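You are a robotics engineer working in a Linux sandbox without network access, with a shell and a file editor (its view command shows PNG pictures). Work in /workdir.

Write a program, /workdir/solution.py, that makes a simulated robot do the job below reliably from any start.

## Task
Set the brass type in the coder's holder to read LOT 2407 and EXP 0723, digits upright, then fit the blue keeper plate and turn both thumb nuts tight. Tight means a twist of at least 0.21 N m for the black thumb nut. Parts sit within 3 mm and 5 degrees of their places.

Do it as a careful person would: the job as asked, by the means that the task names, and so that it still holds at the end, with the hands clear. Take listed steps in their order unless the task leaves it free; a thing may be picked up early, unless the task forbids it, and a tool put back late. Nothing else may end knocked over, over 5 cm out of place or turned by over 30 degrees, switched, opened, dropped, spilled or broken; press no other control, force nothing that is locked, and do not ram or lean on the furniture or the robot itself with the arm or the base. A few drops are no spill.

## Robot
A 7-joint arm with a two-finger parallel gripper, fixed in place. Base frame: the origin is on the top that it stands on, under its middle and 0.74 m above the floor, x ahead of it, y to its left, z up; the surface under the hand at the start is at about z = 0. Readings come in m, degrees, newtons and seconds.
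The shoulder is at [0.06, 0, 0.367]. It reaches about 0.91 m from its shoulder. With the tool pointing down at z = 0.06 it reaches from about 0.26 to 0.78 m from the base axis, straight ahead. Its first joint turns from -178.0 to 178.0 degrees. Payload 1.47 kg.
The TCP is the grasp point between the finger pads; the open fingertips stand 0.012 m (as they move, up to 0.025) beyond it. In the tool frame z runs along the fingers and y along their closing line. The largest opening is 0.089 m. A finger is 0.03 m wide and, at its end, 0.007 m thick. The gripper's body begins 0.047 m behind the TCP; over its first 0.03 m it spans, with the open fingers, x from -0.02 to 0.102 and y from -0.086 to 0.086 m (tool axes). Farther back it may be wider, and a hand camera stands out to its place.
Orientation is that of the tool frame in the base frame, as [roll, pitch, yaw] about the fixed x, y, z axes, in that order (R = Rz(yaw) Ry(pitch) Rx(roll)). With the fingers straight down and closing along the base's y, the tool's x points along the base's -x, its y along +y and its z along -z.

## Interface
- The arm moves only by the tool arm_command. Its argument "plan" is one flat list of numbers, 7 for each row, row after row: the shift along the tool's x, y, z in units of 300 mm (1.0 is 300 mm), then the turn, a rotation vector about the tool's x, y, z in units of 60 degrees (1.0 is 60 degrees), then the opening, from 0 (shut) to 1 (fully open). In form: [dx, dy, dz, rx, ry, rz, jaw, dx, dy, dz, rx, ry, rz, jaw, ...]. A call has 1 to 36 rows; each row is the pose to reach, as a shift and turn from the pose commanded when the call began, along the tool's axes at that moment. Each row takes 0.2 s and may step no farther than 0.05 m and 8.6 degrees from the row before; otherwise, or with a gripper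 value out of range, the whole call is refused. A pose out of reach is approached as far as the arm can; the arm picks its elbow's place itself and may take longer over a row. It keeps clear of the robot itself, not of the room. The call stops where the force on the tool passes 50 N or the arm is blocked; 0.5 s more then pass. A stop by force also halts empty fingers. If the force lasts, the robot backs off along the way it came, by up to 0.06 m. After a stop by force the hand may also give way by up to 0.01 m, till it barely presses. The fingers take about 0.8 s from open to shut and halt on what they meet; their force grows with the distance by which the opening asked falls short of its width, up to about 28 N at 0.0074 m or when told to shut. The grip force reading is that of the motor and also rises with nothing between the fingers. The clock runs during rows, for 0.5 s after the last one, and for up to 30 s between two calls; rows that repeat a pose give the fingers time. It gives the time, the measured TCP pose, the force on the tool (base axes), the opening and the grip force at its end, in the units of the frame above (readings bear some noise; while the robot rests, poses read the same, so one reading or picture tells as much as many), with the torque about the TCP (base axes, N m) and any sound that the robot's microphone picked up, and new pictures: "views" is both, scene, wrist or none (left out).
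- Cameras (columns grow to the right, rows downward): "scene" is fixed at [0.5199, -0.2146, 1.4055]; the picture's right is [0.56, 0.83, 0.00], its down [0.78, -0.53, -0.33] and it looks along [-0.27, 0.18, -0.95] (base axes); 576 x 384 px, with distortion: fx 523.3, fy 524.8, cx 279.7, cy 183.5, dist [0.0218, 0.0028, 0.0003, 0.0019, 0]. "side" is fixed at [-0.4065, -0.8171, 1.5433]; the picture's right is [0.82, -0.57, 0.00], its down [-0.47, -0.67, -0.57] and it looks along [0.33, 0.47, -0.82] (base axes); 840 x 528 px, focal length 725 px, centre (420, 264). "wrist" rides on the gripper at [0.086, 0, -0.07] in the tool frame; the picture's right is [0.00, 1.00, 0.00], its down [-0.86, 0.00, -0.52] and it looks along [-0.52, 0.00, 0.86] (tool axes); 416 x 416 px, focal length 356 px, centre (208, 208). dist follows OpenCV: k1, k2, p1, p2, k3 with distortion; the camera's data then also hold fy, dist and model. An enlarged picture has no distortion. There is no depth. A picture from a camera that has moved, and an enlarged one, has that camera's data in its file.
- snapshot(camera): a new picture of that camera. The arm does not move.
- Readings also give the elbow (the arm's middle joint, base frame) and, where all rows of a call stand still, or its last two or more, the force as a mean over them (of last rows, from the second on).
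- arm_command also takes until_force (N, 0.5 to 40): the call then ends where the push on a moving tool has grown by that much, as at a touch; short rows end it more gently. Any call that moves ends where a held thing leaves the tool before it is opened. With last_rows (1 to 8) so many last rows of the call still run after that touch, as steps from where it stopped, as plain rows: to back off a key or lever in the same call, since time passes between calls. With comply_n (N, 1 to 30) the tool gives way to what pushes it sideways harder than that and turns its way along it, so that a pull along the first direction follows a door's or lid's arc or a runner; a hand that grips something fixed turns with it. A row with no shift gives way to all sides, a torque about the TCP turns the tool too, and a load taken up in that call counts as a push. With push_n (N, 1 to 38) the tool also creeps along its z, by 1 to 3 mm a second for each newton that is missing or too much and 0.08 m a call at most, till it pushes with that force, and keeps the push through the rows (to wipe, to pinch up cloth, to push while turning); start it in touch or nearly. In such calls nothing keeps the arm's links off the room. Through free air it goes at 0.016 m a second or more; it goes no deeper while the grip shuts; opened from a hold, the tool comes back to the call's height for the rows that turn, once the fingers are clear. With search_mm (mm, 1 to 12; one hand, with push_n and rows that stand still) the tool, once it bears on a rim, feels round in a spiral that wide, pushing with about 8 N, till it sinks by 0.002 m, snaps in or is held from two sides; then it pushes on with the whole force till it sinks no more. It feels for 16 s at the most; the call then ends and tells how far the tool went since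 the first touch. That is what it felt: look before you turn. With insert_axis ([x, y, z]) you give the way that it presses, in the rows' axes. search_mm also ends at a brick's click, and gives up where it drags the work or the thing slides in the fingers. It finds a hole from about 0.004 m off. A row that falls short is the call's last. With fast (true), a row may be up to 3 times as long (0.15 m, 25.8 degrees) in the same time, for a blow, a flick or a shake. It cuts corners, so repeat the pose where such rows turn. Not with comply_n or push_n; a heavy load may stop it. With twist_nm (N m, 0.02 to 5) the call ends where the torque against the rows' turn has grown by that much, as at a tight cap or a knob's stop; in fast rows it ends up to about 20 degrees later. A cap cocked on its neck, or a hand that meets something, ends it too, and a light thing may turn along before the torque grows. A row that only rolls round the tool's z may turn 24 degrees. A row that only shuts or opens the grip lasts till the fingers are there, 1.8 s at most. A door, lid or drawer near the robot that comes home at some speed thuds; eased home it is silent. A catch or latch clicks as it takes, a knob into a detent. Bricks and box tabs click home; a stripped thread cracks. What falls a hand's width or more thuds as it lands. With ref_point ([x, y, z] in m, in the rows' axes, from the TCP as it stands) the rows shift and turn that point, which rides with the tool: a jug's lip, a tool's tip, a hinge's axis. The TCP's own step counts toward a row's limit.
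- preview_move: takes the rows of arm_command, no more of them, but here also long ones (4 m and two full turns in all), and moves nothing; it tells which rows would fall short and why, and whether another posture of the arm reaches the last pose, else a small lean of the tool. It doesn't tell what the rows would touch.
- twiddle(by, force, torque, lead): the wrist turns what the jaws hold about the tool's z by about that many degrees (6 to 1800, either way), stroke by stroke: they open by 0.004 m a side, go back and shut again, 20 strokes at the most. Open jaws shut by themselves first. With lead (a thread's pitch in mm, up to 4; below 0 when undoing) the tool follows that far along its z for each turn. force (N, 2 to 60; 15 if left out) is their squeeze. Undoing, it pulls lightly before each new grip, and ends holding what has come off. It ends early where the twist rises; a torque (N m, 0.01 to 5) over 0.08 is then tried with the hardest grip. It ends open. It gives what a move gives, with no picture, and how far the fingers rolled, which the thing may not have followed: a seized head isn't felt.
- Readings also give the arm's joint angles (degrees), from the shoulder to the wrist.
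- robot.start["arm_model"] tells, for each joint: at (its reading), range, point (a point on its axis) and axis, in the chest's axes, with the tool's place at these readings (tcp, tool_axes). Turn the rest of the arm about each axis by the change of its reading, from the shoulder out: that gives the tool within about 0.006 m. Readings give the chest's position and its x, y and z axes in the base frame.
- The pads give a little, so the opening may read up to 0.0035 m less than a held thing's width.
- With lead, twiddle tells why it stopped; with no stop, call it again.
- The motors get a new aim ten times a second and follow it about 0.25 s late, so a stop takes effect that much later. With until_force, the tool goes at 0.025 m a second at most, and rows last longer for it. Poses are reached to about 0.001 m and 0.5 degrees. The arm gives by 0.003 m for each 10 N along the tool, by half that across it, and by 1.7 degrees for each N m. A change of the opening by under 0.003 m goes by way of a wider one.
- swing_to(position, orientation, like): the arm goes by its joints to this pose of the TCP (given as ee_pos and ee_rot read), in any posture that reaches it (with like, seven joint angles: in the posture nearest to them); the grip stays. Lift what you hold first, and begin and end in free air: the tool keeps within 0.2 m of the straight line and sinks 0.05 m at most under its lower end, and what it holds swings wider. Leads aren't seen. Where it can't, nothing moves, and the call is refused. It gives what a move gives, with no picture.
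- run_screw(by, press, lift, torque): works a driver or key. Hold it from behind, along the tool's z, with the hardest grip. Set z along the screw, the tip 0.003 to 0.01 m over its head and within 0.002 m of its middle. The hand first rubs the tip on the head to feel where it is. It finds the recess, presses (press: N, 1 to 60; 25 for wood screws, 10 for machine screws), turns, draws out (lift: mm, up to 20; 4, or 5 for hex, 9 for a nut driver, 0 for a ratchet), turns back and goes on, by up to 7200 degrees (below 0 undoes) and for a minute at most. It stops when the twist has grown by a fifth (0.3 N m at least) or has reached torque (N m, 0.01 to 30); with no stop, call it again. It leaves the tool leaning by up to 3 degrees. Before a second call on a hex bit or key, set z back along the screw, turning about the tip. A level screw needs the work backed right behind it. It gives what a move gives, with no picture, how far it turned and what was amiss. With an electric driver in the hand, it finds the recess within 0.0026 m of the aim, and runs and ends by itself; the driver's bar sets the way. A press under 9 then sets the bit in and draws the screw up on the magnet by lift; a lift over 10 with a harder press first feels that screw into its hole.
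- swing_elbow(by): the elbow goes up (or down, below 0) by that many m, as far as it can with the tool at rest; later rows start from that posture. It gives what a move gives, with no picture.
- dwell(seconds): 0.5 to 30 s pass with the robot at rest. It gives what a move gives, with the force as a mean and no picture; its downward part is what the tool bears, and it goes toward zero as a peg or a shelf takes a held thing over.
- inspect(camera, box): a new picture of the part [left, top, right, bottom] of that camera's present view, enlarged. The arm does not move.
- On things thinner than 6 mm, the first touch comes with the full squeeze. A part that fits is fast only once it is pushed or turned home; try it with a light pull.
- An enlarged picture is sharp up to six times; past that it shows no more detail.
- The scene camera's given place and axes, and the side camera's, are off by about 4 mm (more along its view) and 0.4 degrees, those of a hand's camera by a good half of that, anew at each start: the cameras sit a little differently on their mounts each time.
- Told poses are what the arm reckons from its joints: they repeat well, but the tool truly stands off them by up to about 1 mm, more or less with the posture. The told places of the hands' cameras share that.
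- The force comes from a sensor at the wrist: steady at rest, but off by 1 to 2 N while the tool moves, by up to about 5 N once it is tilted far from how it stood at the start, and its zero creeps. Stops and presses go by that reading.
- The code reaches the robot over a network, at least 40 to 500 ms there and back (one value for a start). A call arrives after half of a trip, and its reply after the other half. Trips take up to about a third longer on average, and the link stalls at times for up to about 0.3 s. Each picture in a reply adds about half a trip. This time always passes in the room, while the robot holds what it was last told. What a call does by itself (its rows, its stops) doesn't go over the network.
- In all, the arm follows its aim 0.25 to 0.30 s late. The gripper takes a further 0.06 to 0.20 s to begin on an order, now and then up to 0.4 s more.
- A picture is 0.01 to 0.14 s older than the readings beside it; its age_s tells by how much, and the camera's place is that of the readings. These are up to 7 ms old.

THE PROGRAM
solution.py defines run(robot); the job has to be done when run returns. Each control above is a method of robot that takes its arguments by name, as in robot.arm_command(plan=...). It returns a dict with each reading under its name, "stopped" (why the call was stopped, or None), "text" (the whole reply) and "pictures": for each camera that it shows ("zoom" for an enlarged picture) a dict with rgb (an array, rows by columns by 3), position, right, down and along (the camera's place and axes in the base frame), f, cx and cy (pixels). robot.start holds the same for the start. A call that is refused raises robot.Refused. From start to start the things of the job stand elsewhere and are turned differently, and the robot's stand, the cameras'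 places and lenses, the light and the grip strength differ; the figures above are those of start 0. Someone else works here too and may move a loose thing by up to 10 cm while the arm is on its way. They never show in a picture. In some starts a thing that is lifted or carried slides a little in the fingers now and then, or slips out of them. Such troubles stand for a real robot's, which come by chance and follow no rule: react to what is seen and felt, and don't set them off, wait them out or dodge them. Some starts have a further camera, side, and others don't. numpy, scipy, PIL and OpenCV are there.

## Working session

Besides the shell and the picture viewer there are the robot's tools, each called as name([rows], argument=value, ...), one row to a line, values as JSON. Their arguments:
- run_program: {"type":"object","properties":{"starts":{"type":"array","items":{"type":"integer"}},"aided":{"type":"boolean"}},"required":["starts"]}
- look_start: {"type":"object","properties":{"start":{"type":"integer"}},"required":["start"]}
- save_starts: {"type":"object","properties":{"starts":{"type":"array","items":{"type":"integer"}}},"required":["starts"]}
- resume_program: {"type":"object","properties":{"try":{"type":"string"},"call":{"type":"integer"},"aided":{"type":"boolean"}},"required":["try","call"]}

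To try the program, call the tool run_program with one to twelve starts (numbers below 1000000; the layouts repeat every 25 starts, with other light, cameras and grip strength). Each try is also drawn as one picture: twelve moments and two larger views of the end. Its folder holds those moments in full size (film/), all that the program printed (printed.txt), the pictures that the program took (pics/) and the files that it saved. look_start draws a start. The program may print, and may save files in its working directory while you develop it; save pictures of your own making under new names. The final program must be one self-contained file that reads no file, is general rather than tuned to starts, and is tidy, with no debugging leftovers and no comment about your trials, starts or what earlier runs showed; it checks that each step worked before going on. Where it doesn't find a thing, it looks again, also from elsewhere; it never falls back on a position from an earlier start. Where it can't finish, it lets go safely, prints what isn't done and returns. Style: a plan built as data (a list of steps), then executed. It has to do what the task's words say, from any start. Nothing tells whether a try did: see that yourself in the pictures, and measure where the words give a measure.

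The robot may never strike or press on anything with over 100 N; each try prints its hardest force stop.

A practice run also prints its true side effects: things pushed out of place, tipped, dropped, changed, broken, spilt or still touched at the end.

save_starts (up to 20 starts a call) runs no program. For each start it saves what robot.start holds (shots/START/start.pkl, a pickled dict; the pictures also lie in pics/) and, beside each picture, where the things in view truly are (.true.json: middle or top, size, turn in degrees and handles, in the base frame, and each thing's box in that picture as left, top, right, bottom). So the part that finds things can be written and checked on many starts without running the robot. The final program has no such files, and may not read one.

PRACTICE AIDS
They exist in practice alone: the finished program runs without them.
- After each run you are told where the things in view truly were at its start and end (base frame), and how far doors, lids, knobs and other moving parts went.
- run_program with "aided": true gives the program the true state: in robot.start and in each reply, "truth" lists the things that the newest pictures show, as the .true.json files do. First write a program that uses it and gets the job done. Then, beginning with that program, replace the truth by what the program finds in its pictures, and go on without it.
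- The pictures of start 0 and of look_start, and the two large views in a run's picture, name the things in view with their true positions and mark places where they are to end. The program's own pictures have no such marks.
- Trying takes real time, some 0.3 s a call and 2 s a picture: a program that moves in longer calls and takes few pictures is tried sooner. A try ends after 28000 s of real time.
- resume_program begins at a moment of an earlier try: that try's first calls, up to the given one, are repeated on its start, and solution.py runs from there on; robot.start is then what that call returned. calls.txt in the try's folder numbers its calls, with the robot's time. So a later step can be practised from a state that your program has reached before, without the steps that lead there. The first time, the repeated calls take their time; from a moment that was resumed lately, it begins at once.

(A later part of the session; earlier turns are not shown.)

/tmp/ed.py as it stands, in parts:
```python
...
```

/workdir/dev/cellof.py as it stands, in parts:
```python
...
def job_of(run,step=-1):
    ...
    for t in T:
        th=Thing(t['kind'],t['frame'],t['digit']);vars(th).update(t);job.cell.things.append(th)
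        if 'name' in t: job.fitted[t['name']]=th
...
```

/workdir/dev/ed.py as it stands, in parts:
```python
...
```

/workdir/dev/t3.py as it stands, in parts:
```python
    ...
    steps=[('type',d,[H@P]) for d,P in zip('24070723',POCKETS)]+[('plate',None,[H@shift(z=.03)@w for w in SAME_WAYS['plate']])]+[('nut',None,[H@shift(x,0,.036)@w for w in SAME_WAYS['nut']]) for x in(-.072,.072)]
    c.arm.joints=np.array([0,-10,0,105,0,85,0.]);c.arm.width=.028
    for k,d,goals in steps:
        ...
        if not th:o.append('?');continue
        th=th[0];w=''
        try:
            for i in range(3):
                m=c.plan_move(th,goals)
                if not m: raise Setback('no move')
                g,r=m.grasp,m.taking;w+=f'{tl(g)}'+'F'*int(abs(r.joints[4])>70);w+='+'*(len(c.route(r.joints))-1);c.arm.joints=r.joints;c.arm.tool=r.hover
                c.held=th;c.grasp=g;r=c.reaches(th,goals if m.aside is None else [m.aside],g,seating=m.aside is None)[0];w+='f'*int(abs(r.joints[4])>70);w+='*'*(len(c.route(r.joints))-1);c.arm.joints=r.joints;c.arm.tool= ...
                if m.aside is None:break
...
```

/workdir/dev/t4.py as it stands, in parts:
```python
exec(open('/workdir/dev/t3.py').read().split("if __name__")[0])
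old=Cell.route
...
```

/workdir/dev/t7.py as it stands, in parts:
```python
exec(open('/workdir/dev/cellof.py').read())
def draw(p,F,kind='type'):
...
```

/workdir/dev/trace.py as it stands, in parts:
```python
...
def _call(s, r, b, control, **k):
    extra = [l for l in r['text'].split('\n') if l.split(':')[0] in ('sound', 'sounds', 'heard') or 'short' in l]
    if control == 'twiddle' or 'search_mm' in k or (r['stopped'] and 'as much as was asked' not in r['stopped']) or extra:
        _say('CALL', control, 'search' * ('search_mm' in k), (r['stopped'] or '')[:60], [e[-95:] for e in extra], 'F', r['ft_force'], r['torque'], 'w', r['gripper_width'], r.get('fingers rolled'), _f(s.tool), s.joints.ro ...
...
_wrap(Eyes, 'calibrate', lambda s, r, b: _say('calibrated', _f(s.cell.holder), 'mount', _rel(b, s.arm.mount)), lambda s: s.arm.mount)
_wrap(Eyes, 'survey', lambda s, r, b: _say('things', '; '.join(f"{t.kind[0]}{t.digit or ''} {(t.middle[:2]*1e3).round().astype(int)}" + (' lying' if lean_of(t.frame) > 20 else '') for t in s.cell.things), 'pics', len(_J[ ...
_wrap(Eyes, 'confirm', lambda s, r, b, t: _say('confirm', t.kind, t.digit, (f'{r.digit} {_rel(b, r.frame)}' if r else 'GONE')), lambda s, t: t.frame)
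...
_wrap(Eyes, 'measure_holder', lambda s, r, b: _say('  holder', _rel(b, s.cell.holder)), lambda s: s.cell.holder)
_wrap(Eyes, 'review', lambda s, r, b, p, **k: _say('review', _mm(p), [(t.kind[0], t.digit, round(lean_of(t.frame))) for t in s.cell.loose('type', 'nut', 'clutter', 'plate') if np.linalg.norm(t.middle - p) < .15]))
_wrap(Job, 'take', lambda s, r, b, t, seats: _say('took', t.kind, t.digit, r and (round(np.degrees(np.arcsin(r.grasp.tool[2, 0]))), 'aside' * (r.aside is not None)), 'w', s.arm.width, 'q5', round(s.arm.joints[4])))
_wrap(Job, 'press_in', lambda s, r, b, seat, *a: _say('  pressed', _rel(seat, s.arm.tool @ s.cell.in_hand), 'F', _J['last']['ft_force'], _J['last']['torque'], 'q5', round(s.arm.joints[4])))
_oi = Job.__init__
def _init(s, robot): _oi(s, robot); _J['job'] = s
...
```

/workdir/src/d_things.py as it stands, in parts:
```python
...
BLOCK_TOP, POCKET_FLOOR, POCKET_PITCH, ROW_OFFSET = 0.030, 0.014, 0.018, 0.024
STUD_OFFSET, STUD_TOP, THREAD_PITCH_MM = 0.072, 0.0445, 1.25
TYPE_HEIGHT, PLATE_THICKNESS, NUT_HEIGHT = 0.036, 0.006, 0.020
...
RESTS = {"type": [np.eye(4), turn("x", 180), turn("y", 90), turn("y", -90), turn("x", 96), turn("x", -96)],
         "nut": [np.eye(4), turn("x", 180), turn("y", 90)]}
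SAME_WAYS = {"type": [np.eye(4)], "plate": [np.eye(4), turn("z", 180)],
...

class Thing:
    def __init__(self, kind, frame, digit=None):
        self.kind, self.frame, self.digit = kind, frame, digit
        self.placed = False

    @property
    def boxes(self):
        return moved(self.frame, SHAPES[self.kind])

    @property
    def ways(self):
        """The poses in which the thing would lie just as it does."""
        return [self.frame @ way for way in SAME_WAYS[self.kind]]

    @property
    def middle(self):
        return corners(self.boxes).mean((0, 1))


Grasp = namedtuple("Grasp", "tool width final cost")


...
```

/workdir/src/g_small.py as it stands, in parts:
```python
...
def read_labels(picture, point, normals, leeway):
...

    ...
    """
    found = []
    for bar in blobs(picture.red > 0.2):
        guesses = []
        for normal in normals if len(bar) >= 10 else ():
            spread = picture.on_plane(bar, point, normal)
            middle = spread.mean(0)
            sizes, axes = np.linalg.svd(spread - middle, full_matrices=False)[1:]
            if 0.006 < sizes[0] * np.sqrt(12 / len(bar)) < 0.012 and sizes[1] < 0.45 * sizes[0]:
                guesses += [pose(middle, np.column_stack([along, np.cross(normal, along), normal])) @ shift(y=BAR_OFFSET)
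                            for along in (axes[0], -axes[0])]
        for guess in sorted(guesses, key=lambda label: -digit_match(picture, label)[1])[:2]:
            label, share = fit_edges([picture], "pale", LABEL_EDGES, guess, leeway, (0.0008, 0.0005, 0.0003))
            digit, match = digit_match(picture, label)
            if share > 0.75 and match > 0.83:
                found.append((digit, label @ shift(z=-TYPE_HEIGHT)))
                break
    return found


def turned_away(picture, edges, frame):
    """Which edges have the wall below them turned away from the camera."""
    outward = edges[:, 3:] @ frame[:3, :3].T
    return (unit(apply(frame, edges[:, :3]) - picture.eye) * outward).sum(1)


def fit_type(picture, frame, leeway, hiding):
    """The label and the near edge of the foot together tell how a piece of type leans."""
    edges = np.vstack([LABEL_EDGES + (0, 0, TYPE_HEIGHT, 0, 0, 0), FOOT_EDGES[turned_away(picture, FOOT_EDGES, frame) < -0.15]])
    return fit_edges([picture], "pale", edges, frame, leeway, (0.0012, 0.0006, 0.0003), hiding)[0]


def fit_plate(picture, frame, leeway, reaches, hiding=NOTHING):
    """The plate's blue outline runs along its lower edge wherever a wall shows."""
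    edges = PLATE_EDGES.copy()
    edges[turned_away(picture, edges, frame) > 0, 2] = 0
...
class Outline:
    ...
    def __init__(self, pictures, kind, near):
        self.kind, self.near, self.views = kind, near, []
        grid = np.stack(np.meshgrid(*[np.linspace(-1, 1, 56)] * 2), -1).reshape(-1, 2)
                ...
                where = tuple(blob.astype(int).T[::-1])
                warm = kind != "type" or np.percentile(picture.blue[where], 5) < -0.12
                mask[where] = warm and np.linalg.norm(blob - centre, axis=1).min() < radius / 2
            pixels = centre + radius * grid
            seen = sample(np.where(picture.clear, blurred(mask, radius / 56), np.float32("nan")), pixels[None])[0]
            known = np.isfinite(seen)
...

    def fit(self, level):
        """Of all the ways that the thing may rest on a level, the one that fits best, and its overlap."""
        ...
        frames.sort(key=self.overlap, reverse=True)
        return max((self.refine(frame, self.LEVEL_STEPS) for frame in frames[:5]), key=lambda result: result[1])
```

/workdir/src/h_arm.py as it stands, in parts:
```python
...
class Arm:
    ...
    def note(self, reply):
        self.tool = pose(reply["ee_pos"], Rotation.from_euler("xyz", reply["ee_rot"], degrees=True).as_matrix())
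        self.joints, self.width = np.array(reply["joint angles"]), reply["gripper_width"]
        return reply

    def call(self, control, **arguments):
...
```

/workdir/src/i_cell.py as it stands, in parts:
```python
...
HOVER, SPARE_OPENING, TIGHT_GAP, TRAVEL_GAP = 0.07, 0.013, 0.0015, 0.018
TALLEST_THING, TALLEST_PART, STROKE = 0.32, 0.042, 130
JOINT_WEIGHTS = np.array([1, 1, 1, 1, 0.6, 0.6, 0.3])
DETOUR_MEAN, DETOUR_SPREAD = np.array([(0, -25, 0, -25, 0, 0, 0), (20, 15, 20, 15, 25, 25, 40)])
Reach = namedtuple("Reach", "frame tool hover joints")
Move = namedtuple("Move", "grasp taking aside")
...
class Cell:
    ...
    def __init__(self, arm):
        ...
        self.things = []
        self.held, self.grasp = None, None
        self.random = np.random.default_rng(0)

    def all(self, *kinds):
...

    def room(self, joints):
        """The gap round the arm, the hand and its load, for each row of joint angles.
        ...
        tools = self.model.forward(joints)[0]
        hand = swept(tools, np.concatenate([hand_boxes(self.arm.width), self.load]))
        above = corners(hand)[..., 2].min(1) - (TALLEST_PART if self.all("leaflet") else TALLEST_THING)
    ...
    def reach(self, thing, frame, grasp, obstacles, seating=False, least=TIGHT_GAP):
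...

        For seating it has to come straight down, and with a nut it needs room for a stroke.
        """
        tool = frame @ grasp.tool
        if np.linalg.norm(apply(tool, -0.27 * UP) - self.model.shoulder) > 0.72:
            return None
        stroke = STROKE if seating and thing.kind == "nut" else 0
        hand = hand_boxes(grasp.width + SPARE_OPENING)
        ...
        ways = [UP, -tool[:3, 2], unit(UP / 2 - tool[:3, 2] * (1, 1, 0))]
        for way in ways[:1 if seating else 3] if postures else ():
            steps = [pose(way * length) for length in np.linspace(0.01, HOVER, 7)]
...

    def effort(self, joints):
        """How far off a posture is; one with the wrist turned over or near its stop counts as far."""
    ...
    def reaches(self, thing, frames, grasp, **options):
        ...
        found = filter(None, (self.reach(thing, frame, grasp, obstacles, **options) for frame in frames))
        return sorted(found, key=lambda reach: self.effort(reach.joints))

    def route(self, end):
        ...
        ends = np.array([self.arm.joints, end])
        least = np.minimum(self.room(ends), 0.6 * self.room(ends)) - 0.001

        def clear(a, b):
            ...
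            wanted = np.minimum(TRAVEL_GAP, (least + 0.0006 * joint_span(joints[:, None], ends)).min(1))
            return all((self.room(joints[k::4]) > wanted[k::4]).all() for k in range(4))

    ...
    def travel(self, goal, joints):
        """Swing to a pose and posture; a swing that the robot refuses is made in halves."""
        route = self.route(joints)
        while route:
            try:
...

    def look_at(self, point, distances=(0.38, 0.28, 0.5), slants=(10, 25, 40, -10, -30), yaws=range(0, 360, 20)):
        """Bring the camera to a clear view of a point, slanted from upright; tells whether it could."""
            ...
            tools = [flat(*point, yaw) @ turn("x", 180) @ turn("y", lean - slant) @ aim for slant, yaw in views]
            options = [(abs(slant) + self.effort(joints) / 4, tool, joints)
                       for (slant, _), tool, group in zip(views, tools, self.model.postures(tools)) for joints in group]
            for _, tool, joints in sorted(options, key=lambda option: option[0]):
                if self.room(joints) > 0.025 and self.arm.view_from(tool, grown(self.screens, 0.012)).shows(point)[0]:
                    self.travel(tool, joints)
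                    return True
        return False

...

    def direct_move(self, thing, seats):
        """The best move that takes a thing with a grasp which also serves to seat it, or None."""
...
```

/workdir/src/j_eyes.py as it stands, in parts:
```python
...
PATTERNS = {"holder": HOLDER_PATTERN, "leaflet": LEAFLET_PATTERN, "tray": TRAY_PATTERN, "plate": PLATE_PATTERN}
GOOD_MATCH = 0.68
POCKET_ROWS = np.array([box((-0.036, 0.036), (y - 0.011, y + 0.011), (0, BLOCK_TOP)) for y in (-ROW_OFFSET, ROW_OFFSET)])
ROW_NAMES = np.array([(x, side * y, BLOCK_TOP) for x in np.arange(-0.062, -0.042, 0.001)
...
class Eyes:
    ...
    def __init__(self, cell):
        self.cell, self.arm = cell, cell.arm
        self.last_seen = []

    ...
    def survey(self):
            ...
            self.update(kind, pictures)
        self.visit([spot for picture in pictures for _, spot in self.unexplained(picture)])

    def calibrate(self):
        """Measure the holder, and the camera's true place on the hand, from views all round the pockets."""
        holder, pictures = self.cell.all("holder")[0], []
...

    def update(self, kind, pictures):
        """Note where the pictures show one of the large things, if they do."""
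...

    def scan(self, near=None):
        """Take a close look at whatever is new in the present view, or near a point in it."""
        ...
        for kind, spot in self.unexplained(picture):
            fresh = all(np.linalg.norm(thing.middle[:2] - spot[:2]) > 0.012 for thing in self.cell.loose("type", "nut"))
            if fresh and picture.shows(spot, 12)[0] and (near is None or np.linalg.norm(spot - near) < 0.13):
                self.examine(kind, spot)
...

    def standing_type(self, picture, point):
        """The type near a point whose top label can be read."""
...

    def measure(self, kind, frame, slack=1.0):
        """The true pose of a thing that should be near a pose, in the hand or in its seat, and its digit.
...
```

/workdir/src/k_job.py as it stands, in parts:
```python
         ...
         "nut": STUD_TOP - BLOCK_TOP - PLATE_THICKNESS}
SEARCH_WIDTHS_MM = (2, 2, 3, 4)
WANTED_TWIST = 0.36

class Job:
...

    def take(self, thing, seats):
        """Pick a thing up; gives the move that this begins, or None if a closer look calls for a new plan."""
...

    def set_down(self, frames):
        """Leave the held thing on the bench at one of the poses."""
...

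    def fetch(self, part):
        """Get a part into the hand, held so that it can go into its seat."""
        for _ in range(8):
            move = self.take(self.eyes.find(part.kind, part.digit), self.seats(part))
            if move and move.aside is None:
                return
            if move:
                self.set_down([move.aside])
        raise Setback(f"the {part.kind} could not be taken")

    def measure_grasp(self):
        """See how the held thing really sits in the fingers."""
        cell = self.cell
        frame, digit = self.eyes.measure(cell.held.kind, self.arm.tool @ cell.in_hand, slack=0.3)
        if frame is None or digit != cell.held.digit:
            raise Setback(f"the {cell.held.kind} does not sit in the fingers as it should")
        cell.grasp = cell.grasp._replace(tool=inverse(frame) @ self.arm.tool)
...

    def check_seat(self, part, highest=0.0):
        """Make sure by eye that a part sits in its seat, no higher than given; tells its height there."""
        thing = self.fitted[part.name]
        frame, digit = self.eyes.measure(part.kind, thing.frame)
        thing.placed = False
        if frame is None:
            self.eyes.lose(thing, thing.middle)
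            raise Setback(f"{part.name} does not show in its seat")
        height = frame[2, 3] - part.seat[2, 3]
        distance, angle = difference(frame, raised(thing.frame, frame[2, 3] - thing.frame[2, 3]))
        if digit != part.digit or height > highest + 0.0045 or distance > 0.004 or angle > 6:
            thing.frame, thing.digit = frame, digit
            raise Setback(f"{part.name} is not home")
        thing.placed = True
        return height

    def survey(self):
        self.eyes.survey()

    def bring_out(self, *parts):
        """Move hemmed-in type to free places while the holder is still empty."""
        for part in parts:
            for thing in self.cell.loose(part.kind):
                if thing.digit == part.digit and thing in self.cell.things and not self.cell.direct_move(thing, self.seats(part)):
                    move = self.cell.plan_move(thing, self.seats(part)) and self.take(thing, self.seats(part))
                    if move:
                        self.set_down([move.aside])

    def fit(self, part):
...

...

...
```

View /workdir/pics/s.png

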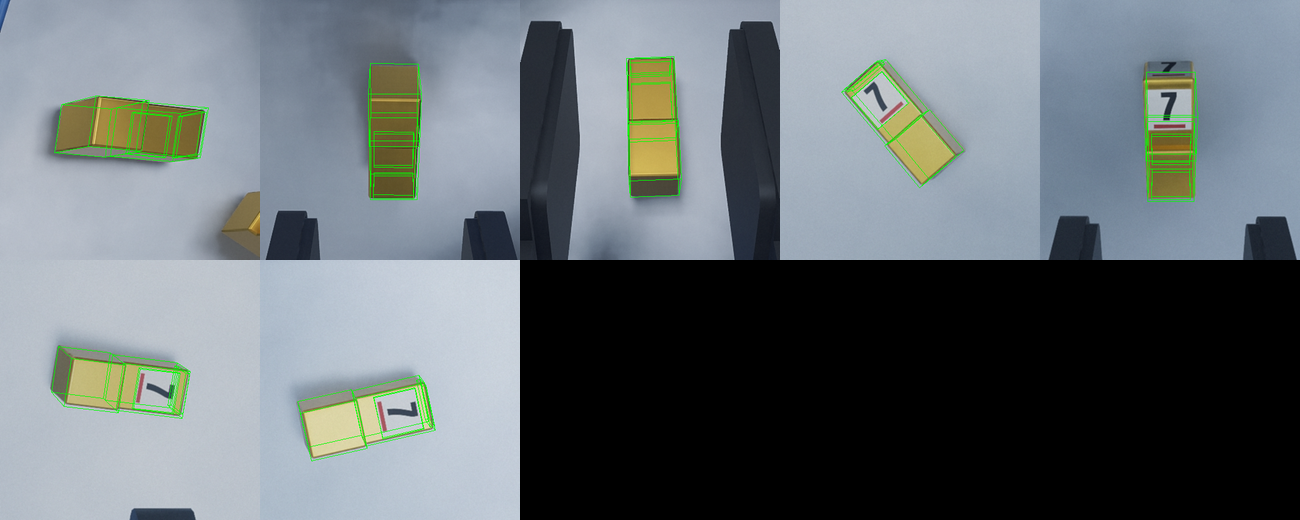

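```bash
cd /workdir && cat > /tmp/e2.py <<'E'
exec(open('/workdir/dev/ed.py').read())
# ---- things
sub('d_things.py','''         "nut": [np.eye(4), turn("x", 180), turn("y", 90)]}''','''         "nut": [np.eye(4), turn("x", 180), turn("y", 90)], "plate": [np.eye(4)]}''')
between('d_things.py','class Thing:','Grasp = namedtuple','''class Thing:
    """Something on the bench. One that is not sure has been seen, but not how it lies."""

    def __init__(self, kind, frame, digit=None, sure=True):
        self.kind, self.frame, self.digit, self.sure = kind, frame, digit, sure
        self.placed = False

    @property
    def boxes(self):
        return moved(self.frame, SHAPES[self.kind if self.sure else "clutter"])

    @property
    def middle(self):
        return corners(self.boxes).mean((0, 1))

    def ways(self, frame):
        """The poses in which the thing would lie just as at the given one."""
        return [frame @ way for way in SAME_WAYS[self.kind]]


''')
sub('g_small.py','''                warm = kind != "type" or np.percentile(picture.blue[where], 5) < -0.12
                mask[where] = warm and np.linalg.norm(blob - centre, axis=1).min() < radius / 2
''','''                warm = kind != "type" or np.percentile(picture.blue[where], 5) < -0.12
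                if warm and np.linalg.norm(blob - centre, axis=1).min() < radius / 2:
                    mask[where] = picture.red[where] < 0.2
''')
sub('g_small.py','for frame in frames[:5]), key','for frame in frames[:8]), key')
sub('g_small.py','self.kind, self.near, self.views = kind, near, []','self.kind, self.views = kind, []')
# ---- arm
sub('h_arm.py','''        self.joints, self.width = np.array(reply["joint angles"]), reply["gripper_width"]
''','''        self.joints, self.width = np.array(reply["joint angles"]), reply["gripper_width"]
        self.twist = reply["torque"][2]
''')
# ---- cell
sub('i_cell.py','TALLEST_THING, TALLEST_PART, STROKE = 0.32, 0.042, 130','TALLEST_THING, TALLEST_PART, STROKE = 0.32, 0.042, 120')
sub('i_cell.py','"frame tool hover joints")','"frame tool hover joints awkward")')
sub('i_cell.py','''        self.held, self.grasp = None, None
''','''        self.held, self.grasp = None, None
        self.bad_postures = []
''')
sub('i_cell.py','''    def room(self, joints):''','''    def room(self, joints, opening):''')
sub('i_cell.py','hand_boxes(self.arm.width), self.load]))','hand_boxes(opening), self.load]))')
sub('i_cell.py','''        least = np.minimum(self.room(ends), 0.6 * self.room(ends)) - 0.001
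''','''        room = self.room(ends, self.arm.width)
        least = np.minimum(room, 0.6 * room) - 0.001
''')
sub('i_cell.py','(self.room(joints[k::4]) > wanted','(self.room(joints[k::4], self.arm.width) > wanted')
sub('i_cell.py','''                if self.room(joints) > 0.025 and self.arm.view_from(tool, grown(self.screens, 0.012)).shows(point)[0]:
                    self.travel(tool, joints)
                    return True
''','''                view = self.arm.view_from(tool, grown(self.screens, 0.012))
                if self.room(joints, FULL_OPENING) > 0.025 and view.shows(point)[0]:
                    self.travel(tool, joints)
                    if self.arm.opening < FULL_OPENING:
                        self.arm.grip(FULL_OPENING)
                    return True
''')
sub('i_cell.py','''            options = [(abs(slant) + self.effort(joints) / 4, tool, joints)
''','''            options = [(abs(slant) + self.effort(joints) / 4 + 50 * self.failures(joints), tool, joints)
''')
sub('i_cell.py','''        For seating it has to come straight down, and with a nut it needs room for a stroke.
''','''        For seating it has to come straight down, and with a nut it needs room for a stroke.
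        A reach is awkward if it begins close to the robot's stand or swings the joints far.
''')
sub('i_cell.py','stroke = STROKE if seating and thing.kind == "nut" else 0','stroke = STROKE + 10 if seating and thing.kind == "nut" else 0')
between('i_cell.py','        for way in ways[:1 if seating else 3]','    def effort(','''        found = []
        for way in ways[:1 if seating else 3] if postures else ():
            steps = [pose(way * length) for length in np.linspace(0.01, HOVER, 7)]
            if box_gap(swept(steps, hand), obstacles, 0.005) < least:
                continue
            if not seating and box_gap(swept(steps[2:], body), obstacles, 0.005) < least:
                continue
            joints, good = postures, True
            for step in steps[::2]:
                joints, fine = self.model.solve(step @ tool, joints, 6)
                good &= fine
            cramped = box_gap(moved(steps[-1], hand), np.concatenate([STAND, COLUMN])) < 0.018
            for low, high in zip(np.array(postures)[good], joints[good]):
                if self.arm_gaps(high) > 0.003:
                    awkward = (cramped or joint_span(low, high) > 32) + self.failures(high)
                    found.append(Reach(frame, tool, steps[-1] @ tool, high, awkward))
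                    if not awkward:
                        return found[-1]
        return min(found, key=lambda reach: reach.awkward, default=None)

    def failures(self, joints):
        """How often a move has failed in about this posture."""
        return sum(int(joint_span(joints, other) < 15) for other in self.bad_postures)

    @contextlib.contextmanager
    def trying(self, joints):
        """Remember a posture in which a move fails."""
        try:
            yield
        except Setback:
            self.bad_postures.append(joints)
            raise

''')
sub('i_cell.py','return sorted(found, key=lambda reach: self.effort(reach.joints))','return sorted(found, key=lambda reach: (reach.awkward, self.effort(reach.joints)))')
between('i_cell.py','        route = self.route(joints)\n        while route','    def look_at(','''        with self.trying(joints):
            route = self.route(joints)
            while route:
                try:
                    if not self.arm.swing(self.model.forward(route[0])[0][0] if route[1:] else goal, route[0]):
                        raise Setback("the arm was stopped on its way")
                    route.pop(0)
                except Refusal:
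                    if joint_span(route[0], self.arm.joints) < 6 or len(route) > 30:
                        raise
                    route.insert(0, (route[0] + self.arm.joints) / 2)

''')
between('i_cell.py','    def direct_move(',None,'''
class Errand:
    """The search for the moves that bring one thing to its seat."""

    def __init__(self, cell, thing, seats):
        self.cell, self.thing, self.tolerated = cell, thing, 0
        self.finals = [grasp for grasp in GRASPS[thing.kind] if grasp.final]
        self.seatings = cache(lambda index: cell.reaches(thing, seats, self.finals[index], seating=True))

    def reaches(self, frames, grasp):
        return [reach for reach in self.cell.reaches(self.thing, frames, grasp) if reach.awkward <= self.tolerated]

    def direct_move(self, frame):
        """The best move that takes the thing with a grasp which also serves to seat it, or None."""
        best, least = None, np.inf
        for index, grasp in enumerate(self.finals if lean_of(frame) < 12 else ()):
            takings = grasp.cost < least and self.reaches(self.thing.ways(frame), grasp)
            if takings and self.seatings(index):
                taking, seating = takings[0], self.seatings(index)[0]
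                turns_over = (abs(taking.joints[4]) > 70) != (abs(seating.joints[4]) > 70)
                cost = grasp.cost + 0.4 * (turns_over + seating.awkward)
                best, least = (Move(grasp, taking, None), cost) if cost < least else (best, least)
        return best

    def moves_aside(self, frame, rest):
        """Some moves that leave the thing at rest on a free place, those with the most upright hand first."""
        def handy(tool):
            return abs(tool[2, 1]) < 0.3 and lean_of(tool) > 115

        def placeable(grasp):
            tool = resting(self.thing.kind, rest, (0, 0, 0), 0) @ grasp.tool
            return handy(tool) and box_gap(moved(tool, hand_boxes(grasp.width)), BENCH) > 0.003

        options = [(grasp, [way for way in self.thing.ways(frame) if handy(way @ grasp.tool)])
                   for grasp in GRASPS[self.thing.kind] if placeable(grasp)]
        options = sorted((option for option in options if option[1]), key=lambda option: -(
            min(lean_of(option[1][0] @ option[0].tool), lean_of(rest @ option[0].tool)) // 14))
        takings = ((grasp, taking) for grasp, ways in options for taking in self.reaches(ways, grasp)[:1])
        places = self.cell.free_places(self.thing, rest)
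        for grasp, taking in itertools.islice(takings, 4):
            leavings = (reach for frames in places for reach in self.reaches(frames, grasp)[:9:2])
            yield from (Move(grasp, taking, reach.frame) for reach in itertools.islice(leavings, 6))

    def first_move(self, frame, rests):
        """The first of the fewest moves that lead from a pose to the seat by way of the given rests, or None."""
        moves = (move for count, rest in enumerate(rests) for move in self.moves_aside(frame, rest)
                 if self.first_move(move.aside, rests[:count]))
        return self.direct_move(frame) or next(moves, None)

    def plan(self):
        """The first move of the least awkward way to the seat, or None."""
        frame = self.thing.frame
        lying = turn("y", 90) if lean_of(frame) > 135 else max(RESTS[self.thing.kind], key=lambda rest: rest[2, :3] @ frame[2, :3])
        for self.tolerated in (0, 1, np.inf) if any(map(self.seatings, range(len(self.finals)))) else ():
            move = self.first_move(frame, [np.eye(4), lying])
            if move:
                return move
        return None
''')
# ---- eyes
between('j_eyes.py','    def update(','    def scan(','''    def update(self, kind, pictures, levels=(0,)):
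        """Note where the pictures show one of the large things, if they do."""
        cell, known = self.cell, self.cell.all(kind)
        found = [locate(pictures, PATTERNS[kind], level, lambda frame: cell.on_bench(frame[:3, 3])) for level in levels]
        match, frame, _ = max(found, key=lambda result: result[0])
        if match > GOOD_MATCH and known:
            known[0].frame = frame
        elif match > GOOD_MATCH:
            cell.things.append(Thing(kind, frame))

    def unexplained(self, picture):
        """Spots on the bench that may be type or nuts and that nothing known accounts for."""
        cell = self.cell
        picture = picture.behind(grown(cell.boxes(cell.all("type", "nut")), 0.003))
        pictures = {"type": picture, "nut": picture.behind(moved(cell.holder, POCKET_ROWS))}
        return [(kind, spot) for kind in pictures for spot in spots(pictures[kind], kind) if cell.on_bench(spot)]

''')
sub('j_eyes.py','''        self.visit([spot for picture in pictures for _, spot in self.unexplained(picture)])
''','''        self.visit([spot for picture in pictures for _, spot in self.unexplained(picture)])
        for thing in self.unsure():
            self.study(thing)
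''')
sub('j_eyes.py','''            fresh = all(np.linalg.norm(thing.middle[:2] - spot[:2]) > 0.012 for thing in self.cell.loose("type", "nut"))
''','''            fresh = all(np.linalg.norm(thing.middle[:2] - spot[:2]) > 0.012 for thing in self.cell.all("type", "nut"))
''')
between('j_eyes.py','    def standing_type(','    def measure(','''    def circle(self, place):
        """Go round a place, pausing at a close view from each of three sides."""
        for yaw in (0, 120, 240):
            with contextlib.suppress(Setback):
                if self.cell.look_at(place, (0.22, 0.28, 0.36), (25, 40, 10), range(yaw, yaw + 100, 20)):
                    yield

    def standing_type(self, picture, point):
        """The type near a point that stands upright, on something or in a pocket, and whose label can be read."""
        found = []
        for digit, frame in read_labels(picture, point + 0.018 * UP, [UP], (0.003, 0.003, 0.03, 6, 6, 10)):
            label = apply(frame, TYPE_HEIGHT * UP)
            floors = [self.cell.level_at(label)]
            floors += [POCKET_FLOOR for pocket in POCKETS if apart(self.cell.holder @ pocket, frame) < 0.007]
            floor = min(floors, key=lambda floor: abs(floor - frame[2, 3]))
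            if abs(floor - frame[2, 3]) < 0.007 and lean_of(frame) < 5:
                frame = flat(*picture.on_plane(picture.project(label), (floor + TYPE_HEIGHT) * UP)[:2], floor, yaw_of(frame))
                found.append(Thing("type", frame, digit))
        return [thing for thing in found if apart(thing.frame, pose(point)) < 0.022]

    def standing_nut(self, picture, point):
        """The nut near a point, if it stands with its black face up."""
        frame, share = fit_nut(picture, pose(point - 0.018 * UP), (0.003, 0.003, 0.0005, 0.1, 0.1, 0.1))
        return [Thing("nut", frame)] if share > 0.7 else []

    def outline(self, pictures, kind, point):
        """The outline of a piece of type or a nut at a point, with its known neighbours left out."""
        cell = self.cell
        others = [thing for thing in cell.all(kind) if thing.placed or apart(pose(thing.middle), pose(point)) > 0.016]
        screens = np.concatenate([cell.boxes(others), moved(cell.holder, POCKET_ROWS) if kind == "nut" else NOTHING])
        return Outline([picture.behind(screens) for picture in pictures], kind, point)

    def examine(self, kind, point, picture=None):
        """Look closely for a piece of type or a nut at a point; notes and returns what is there."""
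        cell, level = self.cell, self.cell.level_at(point)
        picture, point = picture or self.shoot(point, 0.075), np.append(point[:2], level + 0.018)
        placed = [thing for thing in cell.all(kind) if thing.placed]
        seen = (self.standing_type if kind == "type" else self.standing_nut)(picture, point)
        seen = [thing for thing in seen if all(apart(thing.frame, other.frame) > 0.007 for other in placed)]
        if not seen:
            frame, overlap = self.outline([picture], kind, point - 0.008 * UP).fit(level)
            if overlap > (0.3 if kind == "type" else 0.6):
                seen = [Thing(kind, shift(*Thing(kind, frame).middle[:2], level), sure=False)]
        covered = [point[:2]] + [thing.middle[:2] for thing in seen]
        for old in cell.loose(kind):
            if np.linalg.norm(covered - old.middle[:2], axis=1).min() < 0.012:
                cell.things.remove(old)
        cell.things += seen
        return min(seen, key=lambda thing: np.linalg.norm(thing.middle - point), default=None)

    def unsure(self):
        """The things of which it is not known how they lie, as long as they stay so."""
        return (thing for thing in self.cell.loose("type", "nut") if thing in self.cell.things and not thing.sure)

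    def study(self, thing):
        """Look at a thing from three sides to tell how it lies."""
        pictures = []
        for _ in self.circle(thing.middle):
            pictures.append(self.shoot(thing.middle, 0.085))
            thing = self.examine(thing.kind, thing.middle, pictures[-1])
            if not thing or thing.sure:
                return
        if pictures:
            outline = self.outline(pictures, thing.kind, thing.middle - 0.008 * UP)
            frame, overlap = outline.fit(thing.frame[2, 3])
            leaning, more = outline.refine(frame, Outline.STEPS)
            frame, overlap = (leaning, more) if more > overlap + 0.04 else (frame, overlap)
            if overlap > 0.62 and lean_of(frame) > 2:
                thing.frame, thing.sure = frame, True

    def confirm(self, thing):
        """From close above a loose thing: the thing as it lies now, or None if it has gone."""
        if thing.kind == "plate":
            frame, fit = fit_plate(self.shoot(), thing.frame, (0.008, 0.008, 0.006, 4, 4, 3), (0.012, 0.008, 0.004, 0.002, 0.001))
        elif lean_of(thing.frame) > 2:
            outline = self.outline([self.shoot(thing.middle, 0.085)], thing.kind, thing.middle)
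            frame, fit = outline.refine(thing.frame, Outline.LEVEL_STEPS)
        else:
            thing = self.examine(thing.kind, thing.middle) or thing
            frame, fit = thing.frame, thing in self.cell.things and thing.sure
        if fit < 0.6:
            self.lose(thing, thing.middle)
            return None
        thing.frame = frame
        self.scan(near=thing.middle)
        return thing if thing in self.cell.things else None

    def lose(self, thing, place):
        self.cell.things = [other for other in self.cell.things if other is not thing]
        self.last_seen = np.append(place[:2], 0.018)

    def review(self, place, **view):
        """Look afresh at everything loose round a place."""
        cell = self.cell
        with contextlib.suppress(Setback):
            if cell.look_at(place, **view):
                picture = self.shoot()
                self.update("tray", [picture])
                if not any(thing.placed for thing in cell.all("plate")):
                    self.update("plate", [picture], PLATE_LEVELS)
                for thing in cell.loose("type", "nut"):
                    if thing in cell.things and np.linalg.norm(thing.middle - place) < 0.12 and picture.shows(thing.middle, 20)[0]:
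                        self.examine(thing.kind, thing.middle)
                self.scan()
        for thing in self.unsure():
            self.study(thing)

    def search(self):
        """Look ever more widely for something that is missing, pausing after each look."""
        yield
        sides = [dict(slants=(30, 45, 15), yaws=range(yaw, yaw + 120, 20)) for yaw in (0, 120, 240)]
        for view in [{}, *sides] if self.last_seen is not None else ():
            self.review(self.last_seen, **view)
            yield
        for radius, tilt in TOURS:
            for _ in self.tour(radius, tilt):
                picture = self.shoot()
                if not self.cell.all("plate"):
                    self.update("plate", [picture], PLATE_LEVELS)
                for kind, spot in self.unexplained(picture):
                    self.examine(kind, spot)
                for thing in self.unsure():
                    self.study(thing)
                yield

    def find(self, kind, digit):
        """The loose thing of this kind and digit nearest the holder, or else fallen type that may be it."""
        for _ in self.search():
            things = [thing for thing in self.cell.loose(kind) if thing.sure and thing.digit in (digit, None)]
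            if things:
                return min(things, key=lambda thing: (lean_of(thing.frame) > 2, apart(thing.frame, self.cell.holder)))
        raise Setback(f"no loose {kind} {digit or ''} was found")

''')
sub('j_eyes.py','self.last_seen = []','self.last_seen = None')
sub('j_eyes.py','GOOD_MATCH = 0.68\n','GOOD_MATCH, PLATE_LEVELS = 0.68, (0, 0.015, 0.03, 0.045)\n')
# ---- job
sub('k_job.py','WANTED_TWIST = 0.36','''SEAT_TOLERANCE = {"type": 0.008, "plate": 0.0045, "nut": 0.0045}
BEARING_TWIST, ENOUGH_TWIST, WANTED_TWIST = 0.15, 0.26, 0.34''')
between('k_job.py','    def take(','    def set_down(','''    def take(self, thing, move):
        """Pick a thing up; tells whether it did, or whether a closer look calls for a new plan."""
        arm, cell = self.arm, self.cell
        arm.grip(move.grasp.width + SPARE_OPENING)
        cell.travel(move.taking.hover, move.taking.joints)
        found = self.eyes.confirm(thing)
        if not found or found.digit != thing.digit:
            return False
        turned = found.frame @ turn("z", yaw_of(inverse(found.frame) @ move.taking.frame))
        frames = [turned] if found.kind == "nut" else found.ways(found.frame)
        frame = min(frames, key=lambda frame: difference(frame, move.taking.frame)[1])
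        reach = cell.reach(found, frame, move.grasp, cell.obstacles(but=found))
        if not reach or np.any(np.greater(difference(reach.hover, arm.tool), (0.015, 12))):
            return False
        self.way_out = reach.hover
        with cell.trying(move.taking.joints):
            arm.slide(reach.hover)
            arm.slide(nudge_toward(reach.tool, reach.hover, 0.03))
            arm.settle(nudge_toward(reach.tool, reach.hover, 0.03))
            if self.lower(reach.tool, 7) > 0.003:
                raise Setback(f"the hand did not get down to the {thing.kind}")
        arm.grip(0)
        cell.held, cell.grasp = found, move.grasp
        self.check_hold()
        self.back_out()
        self.check_hold()
        return True

''')
between('k_job.py','    def fetch(','    def measure_grasp(','''    def fetch(self, part):
        """Get a part into the hand, held so that it can go into its seat."""
        for _ in range(8):
            thing = self.eyes.find(part.kind, part.digit)
            move = Errand(self.cell, thing, self.seats(part)).plan()
            if not move:
                for place in (self.cell.holder[:3, 3], thing.middle):
                    self.eyes.review(place)
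                raise Setback(f"the {part.kind} is out of the hand's reach")
            if self.take(thing, move):
                if move.aside is None:
                    return
                self.set_down([move.aside])
        raise Setback(f"the {part.kind} could not be taken")

''')
between('k_job.py','    def check_seat(','    def survey(','''    def check_seat(self, part, highest=0.0):
        """Make sure by eye that a part sits in its seat or up to a height above it; gives its pose as seen."""
        thing = self.fitted[part.name]
        for _ in itertools.chain([None], self.eyes.circle(thing.middle)):
            frame, digit = self.eyes.measure(part.kind, thing.frame)
            if frame is not None and digit == part.digit:
                level = np.clip(frame[2, 3], part.seat[2, 3], part.seat[2, 3] + highest)
                distance, angle = difference(frame, raised(thing.frame, level - thing.frame[2, 3]))
                if distance < SEAT_TOLERANCE[part.kind] and angle < 7:
                    return frame
        thing.placed = False
        self.eyes.lose(thing, thing.middle)
        raise Setback(f"{part.name} does not show in its seat")

''')
between('k_job.py','    def bring_out(','    def fit(','''    def bring_out(self, *parts):
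        """Move hemmed-in type to free places while the holder is still empty."""
        for part in parts:
            for thing in self.cell.loose(part.kind):
                wanted = thing.digit == part.digit and thing in self.cell.things
                move = wanted and Errand(self.cell, thing, self.seats(part)).plan()
                if move and move.aside is not None and self.take(thing, move):
                    self.set_down([move.aside])

''')
between('k_job.py','    def start_nut(','    def withdraw(','''    def stroke(self, axis, **options):
        """Turn the gripped nut down its thread, about the z of a frame; tells whether nothing stopped it."""
        tool = self.arm.tool
        steps = [inverse(tool) @ axis @ flat(0, 0, -THREAD_PITCH * angle / 360, -angle) @ inverse(axis) @ tool
                 for angle in np.linspace(0, STROKE, 17)[1:]]
        return not self.arm.rows(steps, **options)["stopped"]

    def start_nut(self, part):
        """Put a nut on its stud and give it the first stroke."""
        arm, cell = self.arm, self.cell
        self.fetch(part)
        seat = cell.holder @ self.bring(part)
        self.press_in(seat, 0.004, 3)
        if abs(self.height_over(seat) - ENTRY["nut"]) > 0.003:
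            raise Setback(f"{part.name} did not meet its stud")
        self.stroke(arm.tool @ cell.in_hand)
        self.check_hold()
        self.leave(part, raised(seat, ENTRY["nut"] - 0.001))
        self.back_out()

    def wrench(self, zero):
        """Turn the gripped nut on in small steps till the wrist feels the wanted twist; gives the most it felt."""
        twists = [0.0]
        while twists[-1] < WANTED_TWIST and len(twists) <= STROKE / 4:
            self.arm.rows([turn("z", 1.5), turn("z", 3)])
            twists.append(self.arm.twist - zero)
        return max(twists)

    def tighten(self, part):
        """Run a nut down its stud, stroke by stroke, till it bears on the plate, then wrench it tight."""
        arm, cell = self.arm, self.cell
        if not self.in_seat(part):
            self.start_nut(part)
        nut, grasp = self.in_seat(part), next(grasp for grasp in GRASPS["nut"] if grasp.final)
        reach = next(iter(cell.reaches(nut, self.seats(part), grasp, seating=True)), None)
        if not reach:
            raise Setback(f"there is no room to turn {part.name}")
        cell.travel(reach.hover, reach.joints)
        seen, floor = self.check_seat(part, ENTRY["nut"]), part.seat[2, 3]
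        cell.travel(reach.hover, reach.joints)
        nut.frame = flat(*seen[:2, 3], np.clip(seen[2, 3], floor, floor + ENTRY["nut"]), yaw_of(reach.frame))
        bearing = tight = False
        for _ in range(MOST_STROKES):
            start = nut.frame @ grasp.tool
            self.way_out = raised(start, HOVER)
            with cell.trying(reach.joints):
                arm.slide(start, stride=0.01)
                arm.settle(start)
                if difference(start, arm.tool)[0] > 0.003:
                    raise Setback(f"the hand did not get down to {part.name}")
            zero = arm.twist
            arm.grip(0)
            if bearing:
                bearing, tight = False, self.wrench(zero) > ENOUGH_TWIST
            else:
                bearing = not self.stroke(arm.tool, twist_nm=BEARING_TWIST)
                nut.frame[2, 3] = max(floor, nut.frame[2, 3] - THREAD_PITCH * STROKE / 360)
            arm.grip(grasp.width + SPARE_OPENING)
            if tight:
                break
        self.way_out = raised(arm.tool, HOVER)
        self.back_out()
        if self.check_seat(part, ENTRY["nut"])[2, 3] > floor + 0.003 or not tight:
            raise Setback(f"{part.name} does not come tight")

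''')
sub('k_job.py','SEARCH_WIDTHS_MM = (2, 2, 3, 4)','SEARCH_WIDTHS_MM, MOST_STROKES = (2, 2, 3, 4), 26')
sub('d_things.py','STUD_OFFSET, STUD_TOP, THREAD_PITCH_MM = 0.072, 0.0445, 1.25','STUD_OFFSET, STUD_TOP, THREAD_PITCH = 0.072, 0.0445, 0.00125')
sub('k_job.py','''        self.stroke(arm.tool @ cell.in_hand)
''','''        self.stroke((arm.tool @ cell.in_hand)[:3, 3])
''')
sub('k_job.py','''        """Turn the gripped nut down its thread, about the z of a frame; tells whether nothing stopped it."""
        tool = self.arm.tool
        steps = [inverse(tool) @ axis @ flat(0, 0, -THREAD_PITCH * angle / 360, -angle) @ inverse(axis) @ tool
''','''        """Turn the gripped nut down its thread, about a point; tells whether nothing stopped it."""
        tool = self.arm.tool
        steps = [inverse(tool) @ flat(*middle - THREAD_PITCH * angle / 360 * UP, -angle) @ pose(-middle) @ tool
''')
sub('k_job.py','def stroke(self, axis, **options)','def stroke(self, middle, **options)')
sub('k_job.py','self.stroke(arm.tool, twist_nm','self.stroke(arm.tool[:3, 3], twist_nm')
E
python3 /tmp/e2.py && sed -i "s/'clutter', //" dev/trace.py && grep -n "clutter\|\.ways\b" src/*.py
```

```text
src/d_things.py:28:    "clutter": [box((-0.022, 0.022), (-0.022, 0.022), (0, TYPE_HEIGHT))],
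src/d_things.py:46:        return moved(self.frame, SHAPES[self.kind if self.sure else "clutter"])
src/i_cell.py:252:            takings = grasp.cost < least and self.reaches(self.thing.ways(frame), grasp)
src/i_cell.py:269:        options = [(grasp, [way for way in self.thing.ways(frame) if handy(way @ grasp.tool)])
src/k_job.py:56:        frames = [turned] if found.kind == "nut" else found.ways(found.frame)
```

```bash
cd /workdir && cat > /tmp/e3.py <<'E'
exec(open('/workdir/dev/ed.py').read())
between('j_eyes.py','    def confirm(','    def review(','''    def confirm(self, thing):
        """From close above a loose thing: the thing as it lies now, or None if it has gone."""
        found, fit = thing, 1.0
        if thing.kind == "plate":
            thing.frame, fit = fit_plate(self.shoot(), thing.frame, (0.008, 0.008, 0.006, 4, 4, 3), (0.012, 0.008, 0.004, 0.002, 0.001))
        elif lean_of(thing.frame) > 2:
            outline = self.outline([self.shoot(thing.middle, 0.085)], thing.kind, thing.middle)
            thing.frame, fit = outline.refine(thing.frame, Outline.LEVEL_STEPS)
        else:
            found = self.examine(thing.kind, thing.middle)
        if not found or not found.sure or fit < 0.6:
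            self.lose(thing, thing.middle)
            return None
        self.scan(near=found.middle)
        return found if found in self.cell.things else None

    def lose(self, thing, place):
        self.cell.things = [other for other in self.cell.things if other is not thing]
        self.losses.append(np.append(place[:2], 0.018))

''')
sub('j_eyes.py','self.last_seen = None','self.losses = []')
between('j_eyes.py','''        yield
        sides = ''','        for radius, tilt in TOURS:\n            for _ in self.tour(radius, tilt):\n                picture','''        places, self.losses = self.losses, []
        for place in places:
            self.review(place)
        yield
        for yaw, place in itertools.product((0, 120, 240), places):
            self.review(place, slants=(30, 45, 15), yaws=range(yaw, yaw + 120, 20))
            yield
''')
between('j_eyes.py','    def find(','    def measure(','''    def find(self, kind, digit):
        """A loose thing of this kind and digit, or fallen type that may be it; what lies on the holder comes first."""
        def rank(thing):
            return self.cell.level_at(thing.middle, ["holder"]) < 0.003, lean_of(thing.frame) > 2, apart(thing.frame, self.cell.holder)

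        for _ in self.search():
            things = [thing for thing in self.cell.loose(kind) if thing.sure and thing.digit in (digit, None)]
            if things:
                return min(things, key=rank)
        raise Setback(f"no loose {kind} {digit or ''} was found")

''')
sub('k_job.py','''        cell.travel(reach.hover, reach.joints)
        seen, floor = self.check_seat(part, ENTRY["nut"]), part.seat[2, 3]
        cell.travel''','''        seen, floor = self.check_seat(part, ENTRY["nut"]), part.seat[2, 3]
        arm.grip(grasp.width + SPARE_OPENING)
        cell.travel''')
E
python3 /tmp/e3.py
python3 - <<'E'
s=open('/workdir/dev/trace.py').read()
s=s.replace("lambda s, r, b, t, seats: _say('took', t.kind, t.digit, r and (round(np.degrees(np.arcsin(r.grasp.tool[2, 0]))), 'aside' * (r.aside is not None)), 'w'","lambda s, r, b, t, m: _say('took', t.kind, t.digit, r, (round(lean_of(m.grasp.tool)), 'aside' * (m.aside is not None), 'awk', m.taking.awkward), 'w'")
s=s.replace("(' lying' if lean_of(t.frame) > 20 else '')","(' lying' if lean_of(t.frame) > 20 else '') + '?' * (not t.sure)")
s=s.replace("[(t.kind[0], t.digit, round(lean_of(t.frame))) for","[(t.kind[0] + '?' * (not t.sure), t.digit, round(lean_of(t.frame))) for")
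s=s.replace("_oi = Job.__init__","""_wrap(Eyes, 'study', lambda s, r, b, t: _say('study', t.kind, _mm(t.middle), [(u.kind[0] + '?' * (not u.sure), u.digit, _mm(u.middle), u.frame[2, :3].round(2).tolist()) for u in s.cell.loose('type', 'nut') if np.linalg.norm(u.middle - t.middle) < .03], 'pic', len(_J['pics']) - 1))
_wrap(Job, 'wrench', lambda s, r, b, z: _say('  wrench', round(r, 2), 'zero', z, _J['last']['torque'], _J['last']['grip_force']))
_wrap(Job, 'stroke', lambda s, r, b, *a, **k: _say('  stroke', r, _J['last']['torque'], _J['last']['ft_force'], _mm(s.arm.tool[:3, 3]), s.arm.joints.round()))
_wrap(Errand, 'plan', lambda s, r, b: _time.process_time() - b > 5 and _say('slow plan', round(_time.process_time() - b), s.tolerated), lambda s: _time.process_time())
_oi = Job.__init__""")
s=s.replace("'as much as was asked' not in r['stopped'])","'as much as was asked' not in r['stopped'] and 'torque grew' not in r['stopped'])")
open('/workdir/dev/trace.py','w').write(s)
s=open('/workdir/dev/t3.py').read()
s=s.replace("m=c.plan_move(th,goals)","m=Errand(c,th,goals).plan()").replace("w+=f'{tl(g)}'+","w+=f'{tl(g)}'+'!'*r.awkward+").replace("w+='f'*int(","w+='^'*r.awkward+'f'*int(")
s=s.replace("        th=th[0];w=''","        th=min(th,key=lambda t:apart(t.frame,H));w=''")
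s=s.replace("    c.arm.joints=np.array([0,-10","""    for k,d,goals in steps[:8]:
        for th in c.loose('type'):
            m=th.digit==d and Errand(c,th,goals).plan()
            if m and m.aside is not None: o.append(f'out{d}:{tl(m.grasp)}'+'!'*m.taking.awkward);th.frame=m.aside
    c.arm.joints=np.array([0,-10""")
open('/workdir/dev/t3.py','w').write(s)
s=open('/workdir/dev/cellof.py').read()
s=s.replace("th=Thing(t['kind'],t['frame'],t['digit']);vars","t.update(kind='type',sure=False) if t['kind']=='clutter' else 0;th=Thing(t['kind'],t['frame'],t['digit']);vars")
open('/workdir/dev/cellof.py','w').write(s)
E
sh dev/build.sh trace; (python3 -W ignore dev/t3.py $(seq 0 12) > /tmp/a.txt 2>&1 & python3 -W ignore dev/t3.py $(seq 13 24) > /tmp/b.txt 2>&1; wait); cat /tmp/a.txt /tmp/b.txt
```

```text
1880 solution.py
import 0.9232802391052246 {'type': (752, 86), 'plate': (108, 21), 'nut': (87, 3)}
0 0.62 [ 0.2749 -0.045 ] 0+ | 0 | 0+* | 0+* | 10++f* | 10+f* | 10++f* | 10+* | 10 | 0^f* | 0+ 20.1
1 0.84 [ 0.5795 -0.1964] 0* | 0 | 0 | 0 | 20+* | 0+ | 0+* | 10F+* | 30+* | 10>0 | 0+ 14.0
2 0.8 [ 0.3453 -0.272 ] out7:10 | 0* | 0+* | 0+* | 0 | 0+* | 0+* | 20+* | 0+ | 0+* | 0 | 10F+*>0 7.5
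3 0.83 [ 0.2725 -0.1375] out2:-20 | out0:-30 | out7:50 | 0 | 0+* | 0+* | 0+* | 10++** | 0f* | 0+++** | 0+* | 0+** | 0f** | 0+ 12.3
4 0.82 [ 0.276  -0.0513] 0+ | 0 | 0* | 0+* | 10F+f* | 10++f** | 10+f* | 10++* | 10 | 0^f*** | 0+ 20.2
5 0.8 [ 0.251  -0.2755] out0:10 | 0* | 0+ | 0* | 0 | 0+* | 0 | 0+* | 0+* | 0 | 10+>0 | 10F+**>0* 9.2
6 0.72 [0.2786 0.2486] 0 | 0+* | 0+** | 0+*>0 | 10+* | 0+ | 0+* | 0 | 0+* | 0 | 10F+*>0 8.6
7 0.86 [0.4385 0.0511] out7:20 | 0+* | 0+* | 0+* | 0+* | 0++* | 0+* | 20+*>0* | 0+* | 0+* | 0 | 10F++**>0 10.4
8 0.81 [ 0.27   -0.1562] out0:10 | 0 | 0+* | 0+* | 0+ | 10F+++f**** | 0++** | 0+* | 0 | 0+* | 0f** | 0+ 9.0
9 0.79 [0.4418 0.0538] out4:40 | 0* | 0 | 0 | 0+* | 0+ | 0 | 10+* | 0 | 0** | 0F+* | -20F++***>0 8.7
10 0.86 [0.3764 0.0201] out2:0 | 0 | 0+* | 0+* | 0 | 0 | 0+** | 0 | 0 | 0+* | 0 | 0 5.6
11 0.86 [ 0.2775 -0.0439] out2:30 | 0+ | 0 | 0 | 0 | 10++f* | 10+f** | 10F+++f* | 10+f* | 10++* | 0f* | 0+ 21.5
12 0.8 [ 0.5146 -0.1255] 0+* | 0* | 0+ | 0 | 0 | 0+* | 0+* | 0+* | 0+* | 0* | 10+>0 6.0
import 0.9283158779144287 {'type': (752, 86), 'plate': (108, 21), 'nut': (87, 3)}
13 0.79 [0.271  0.1465] 0 | 0 | 0+* | 0 | 0+* | 0+* | 10+* | 10+* | 0* | 0 | 10F+*>0f* 10.9
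14 0.84 [0.3351 0.0435] 0 | 0 | 0 | 0 | 0+* | 0+* | 0++* | 0+ | 0+* | 0 | 0 4.7
15 0.85 [0.4978 0.2165] 0 | 0+* | 0 | 0 | 0+* | 0 | 0 | 0* | 20+*>0 | 0+* | 0+ 5.3
16 0.84 [ 0.5136 -0.2027] out0:-80 | out0:60 | 0 | 0* | 0F++** | 0 | 0++* | 0++** | 0 | 10 | 20+* | 0 | 0 8.8
17 0.88 [0.273  0.2485] out7:10 | 0+* | 0 | 0+ | 0+* | 0+* | 0+* | 0+* | 0 | 0+* | 0 | 10>0 10.9
18 0.88 [ 0.225  -0.1956] 30+++** | 10++>0* | 0+* | 0* | 10++** | 0* | 0+* | 0+* | 0 | 0^f* | 0+ 10.6
19 0.61 [ 0.2765 -0.0976] 0+ | 0+* | 10F++** | 0 | 20+* | 10 | 10+* | 0* | 0+* | 0^f* | 0+ 16.2
20 0.8 [0.4343 0.0548] out7:30 | 0 | 0+ | 0* | 0+* | 0+* | 0+* | 0+* | 0+* | 0+* | 10F+*>0 | 0+ 9.7
21 0.85 [0.3687 0.0522] out2:10 | 0* | 0+* | 0 | 0+* | 0+* | 0+* | 10++f* | 0+* | 20F++***>0* | 10>0 | 0 13.3
22 0 [0.2784 0.2131] out3:10 | 0+* | 0+ | 0+* | 0* | 30++* | 0+* | 0+*>0 | 0+* | 0+* | 0 | 0 7.0
23 0.81 [ 0.5079 -0.1203] out2:10 | out2:0 | out4:10 | 0 | 0+** | 0 | 0+* | 0 | 0+ | 0 | 0+* | 20+* | 0 | 0+ 6.8
24 0.85 [0.2685 0.143 ] 0+ | 0+* | 0 | 0 | 0+ | 10+* | 10+* | 10 | 0+* | 0 | 10F+**>0f* 13.0
```

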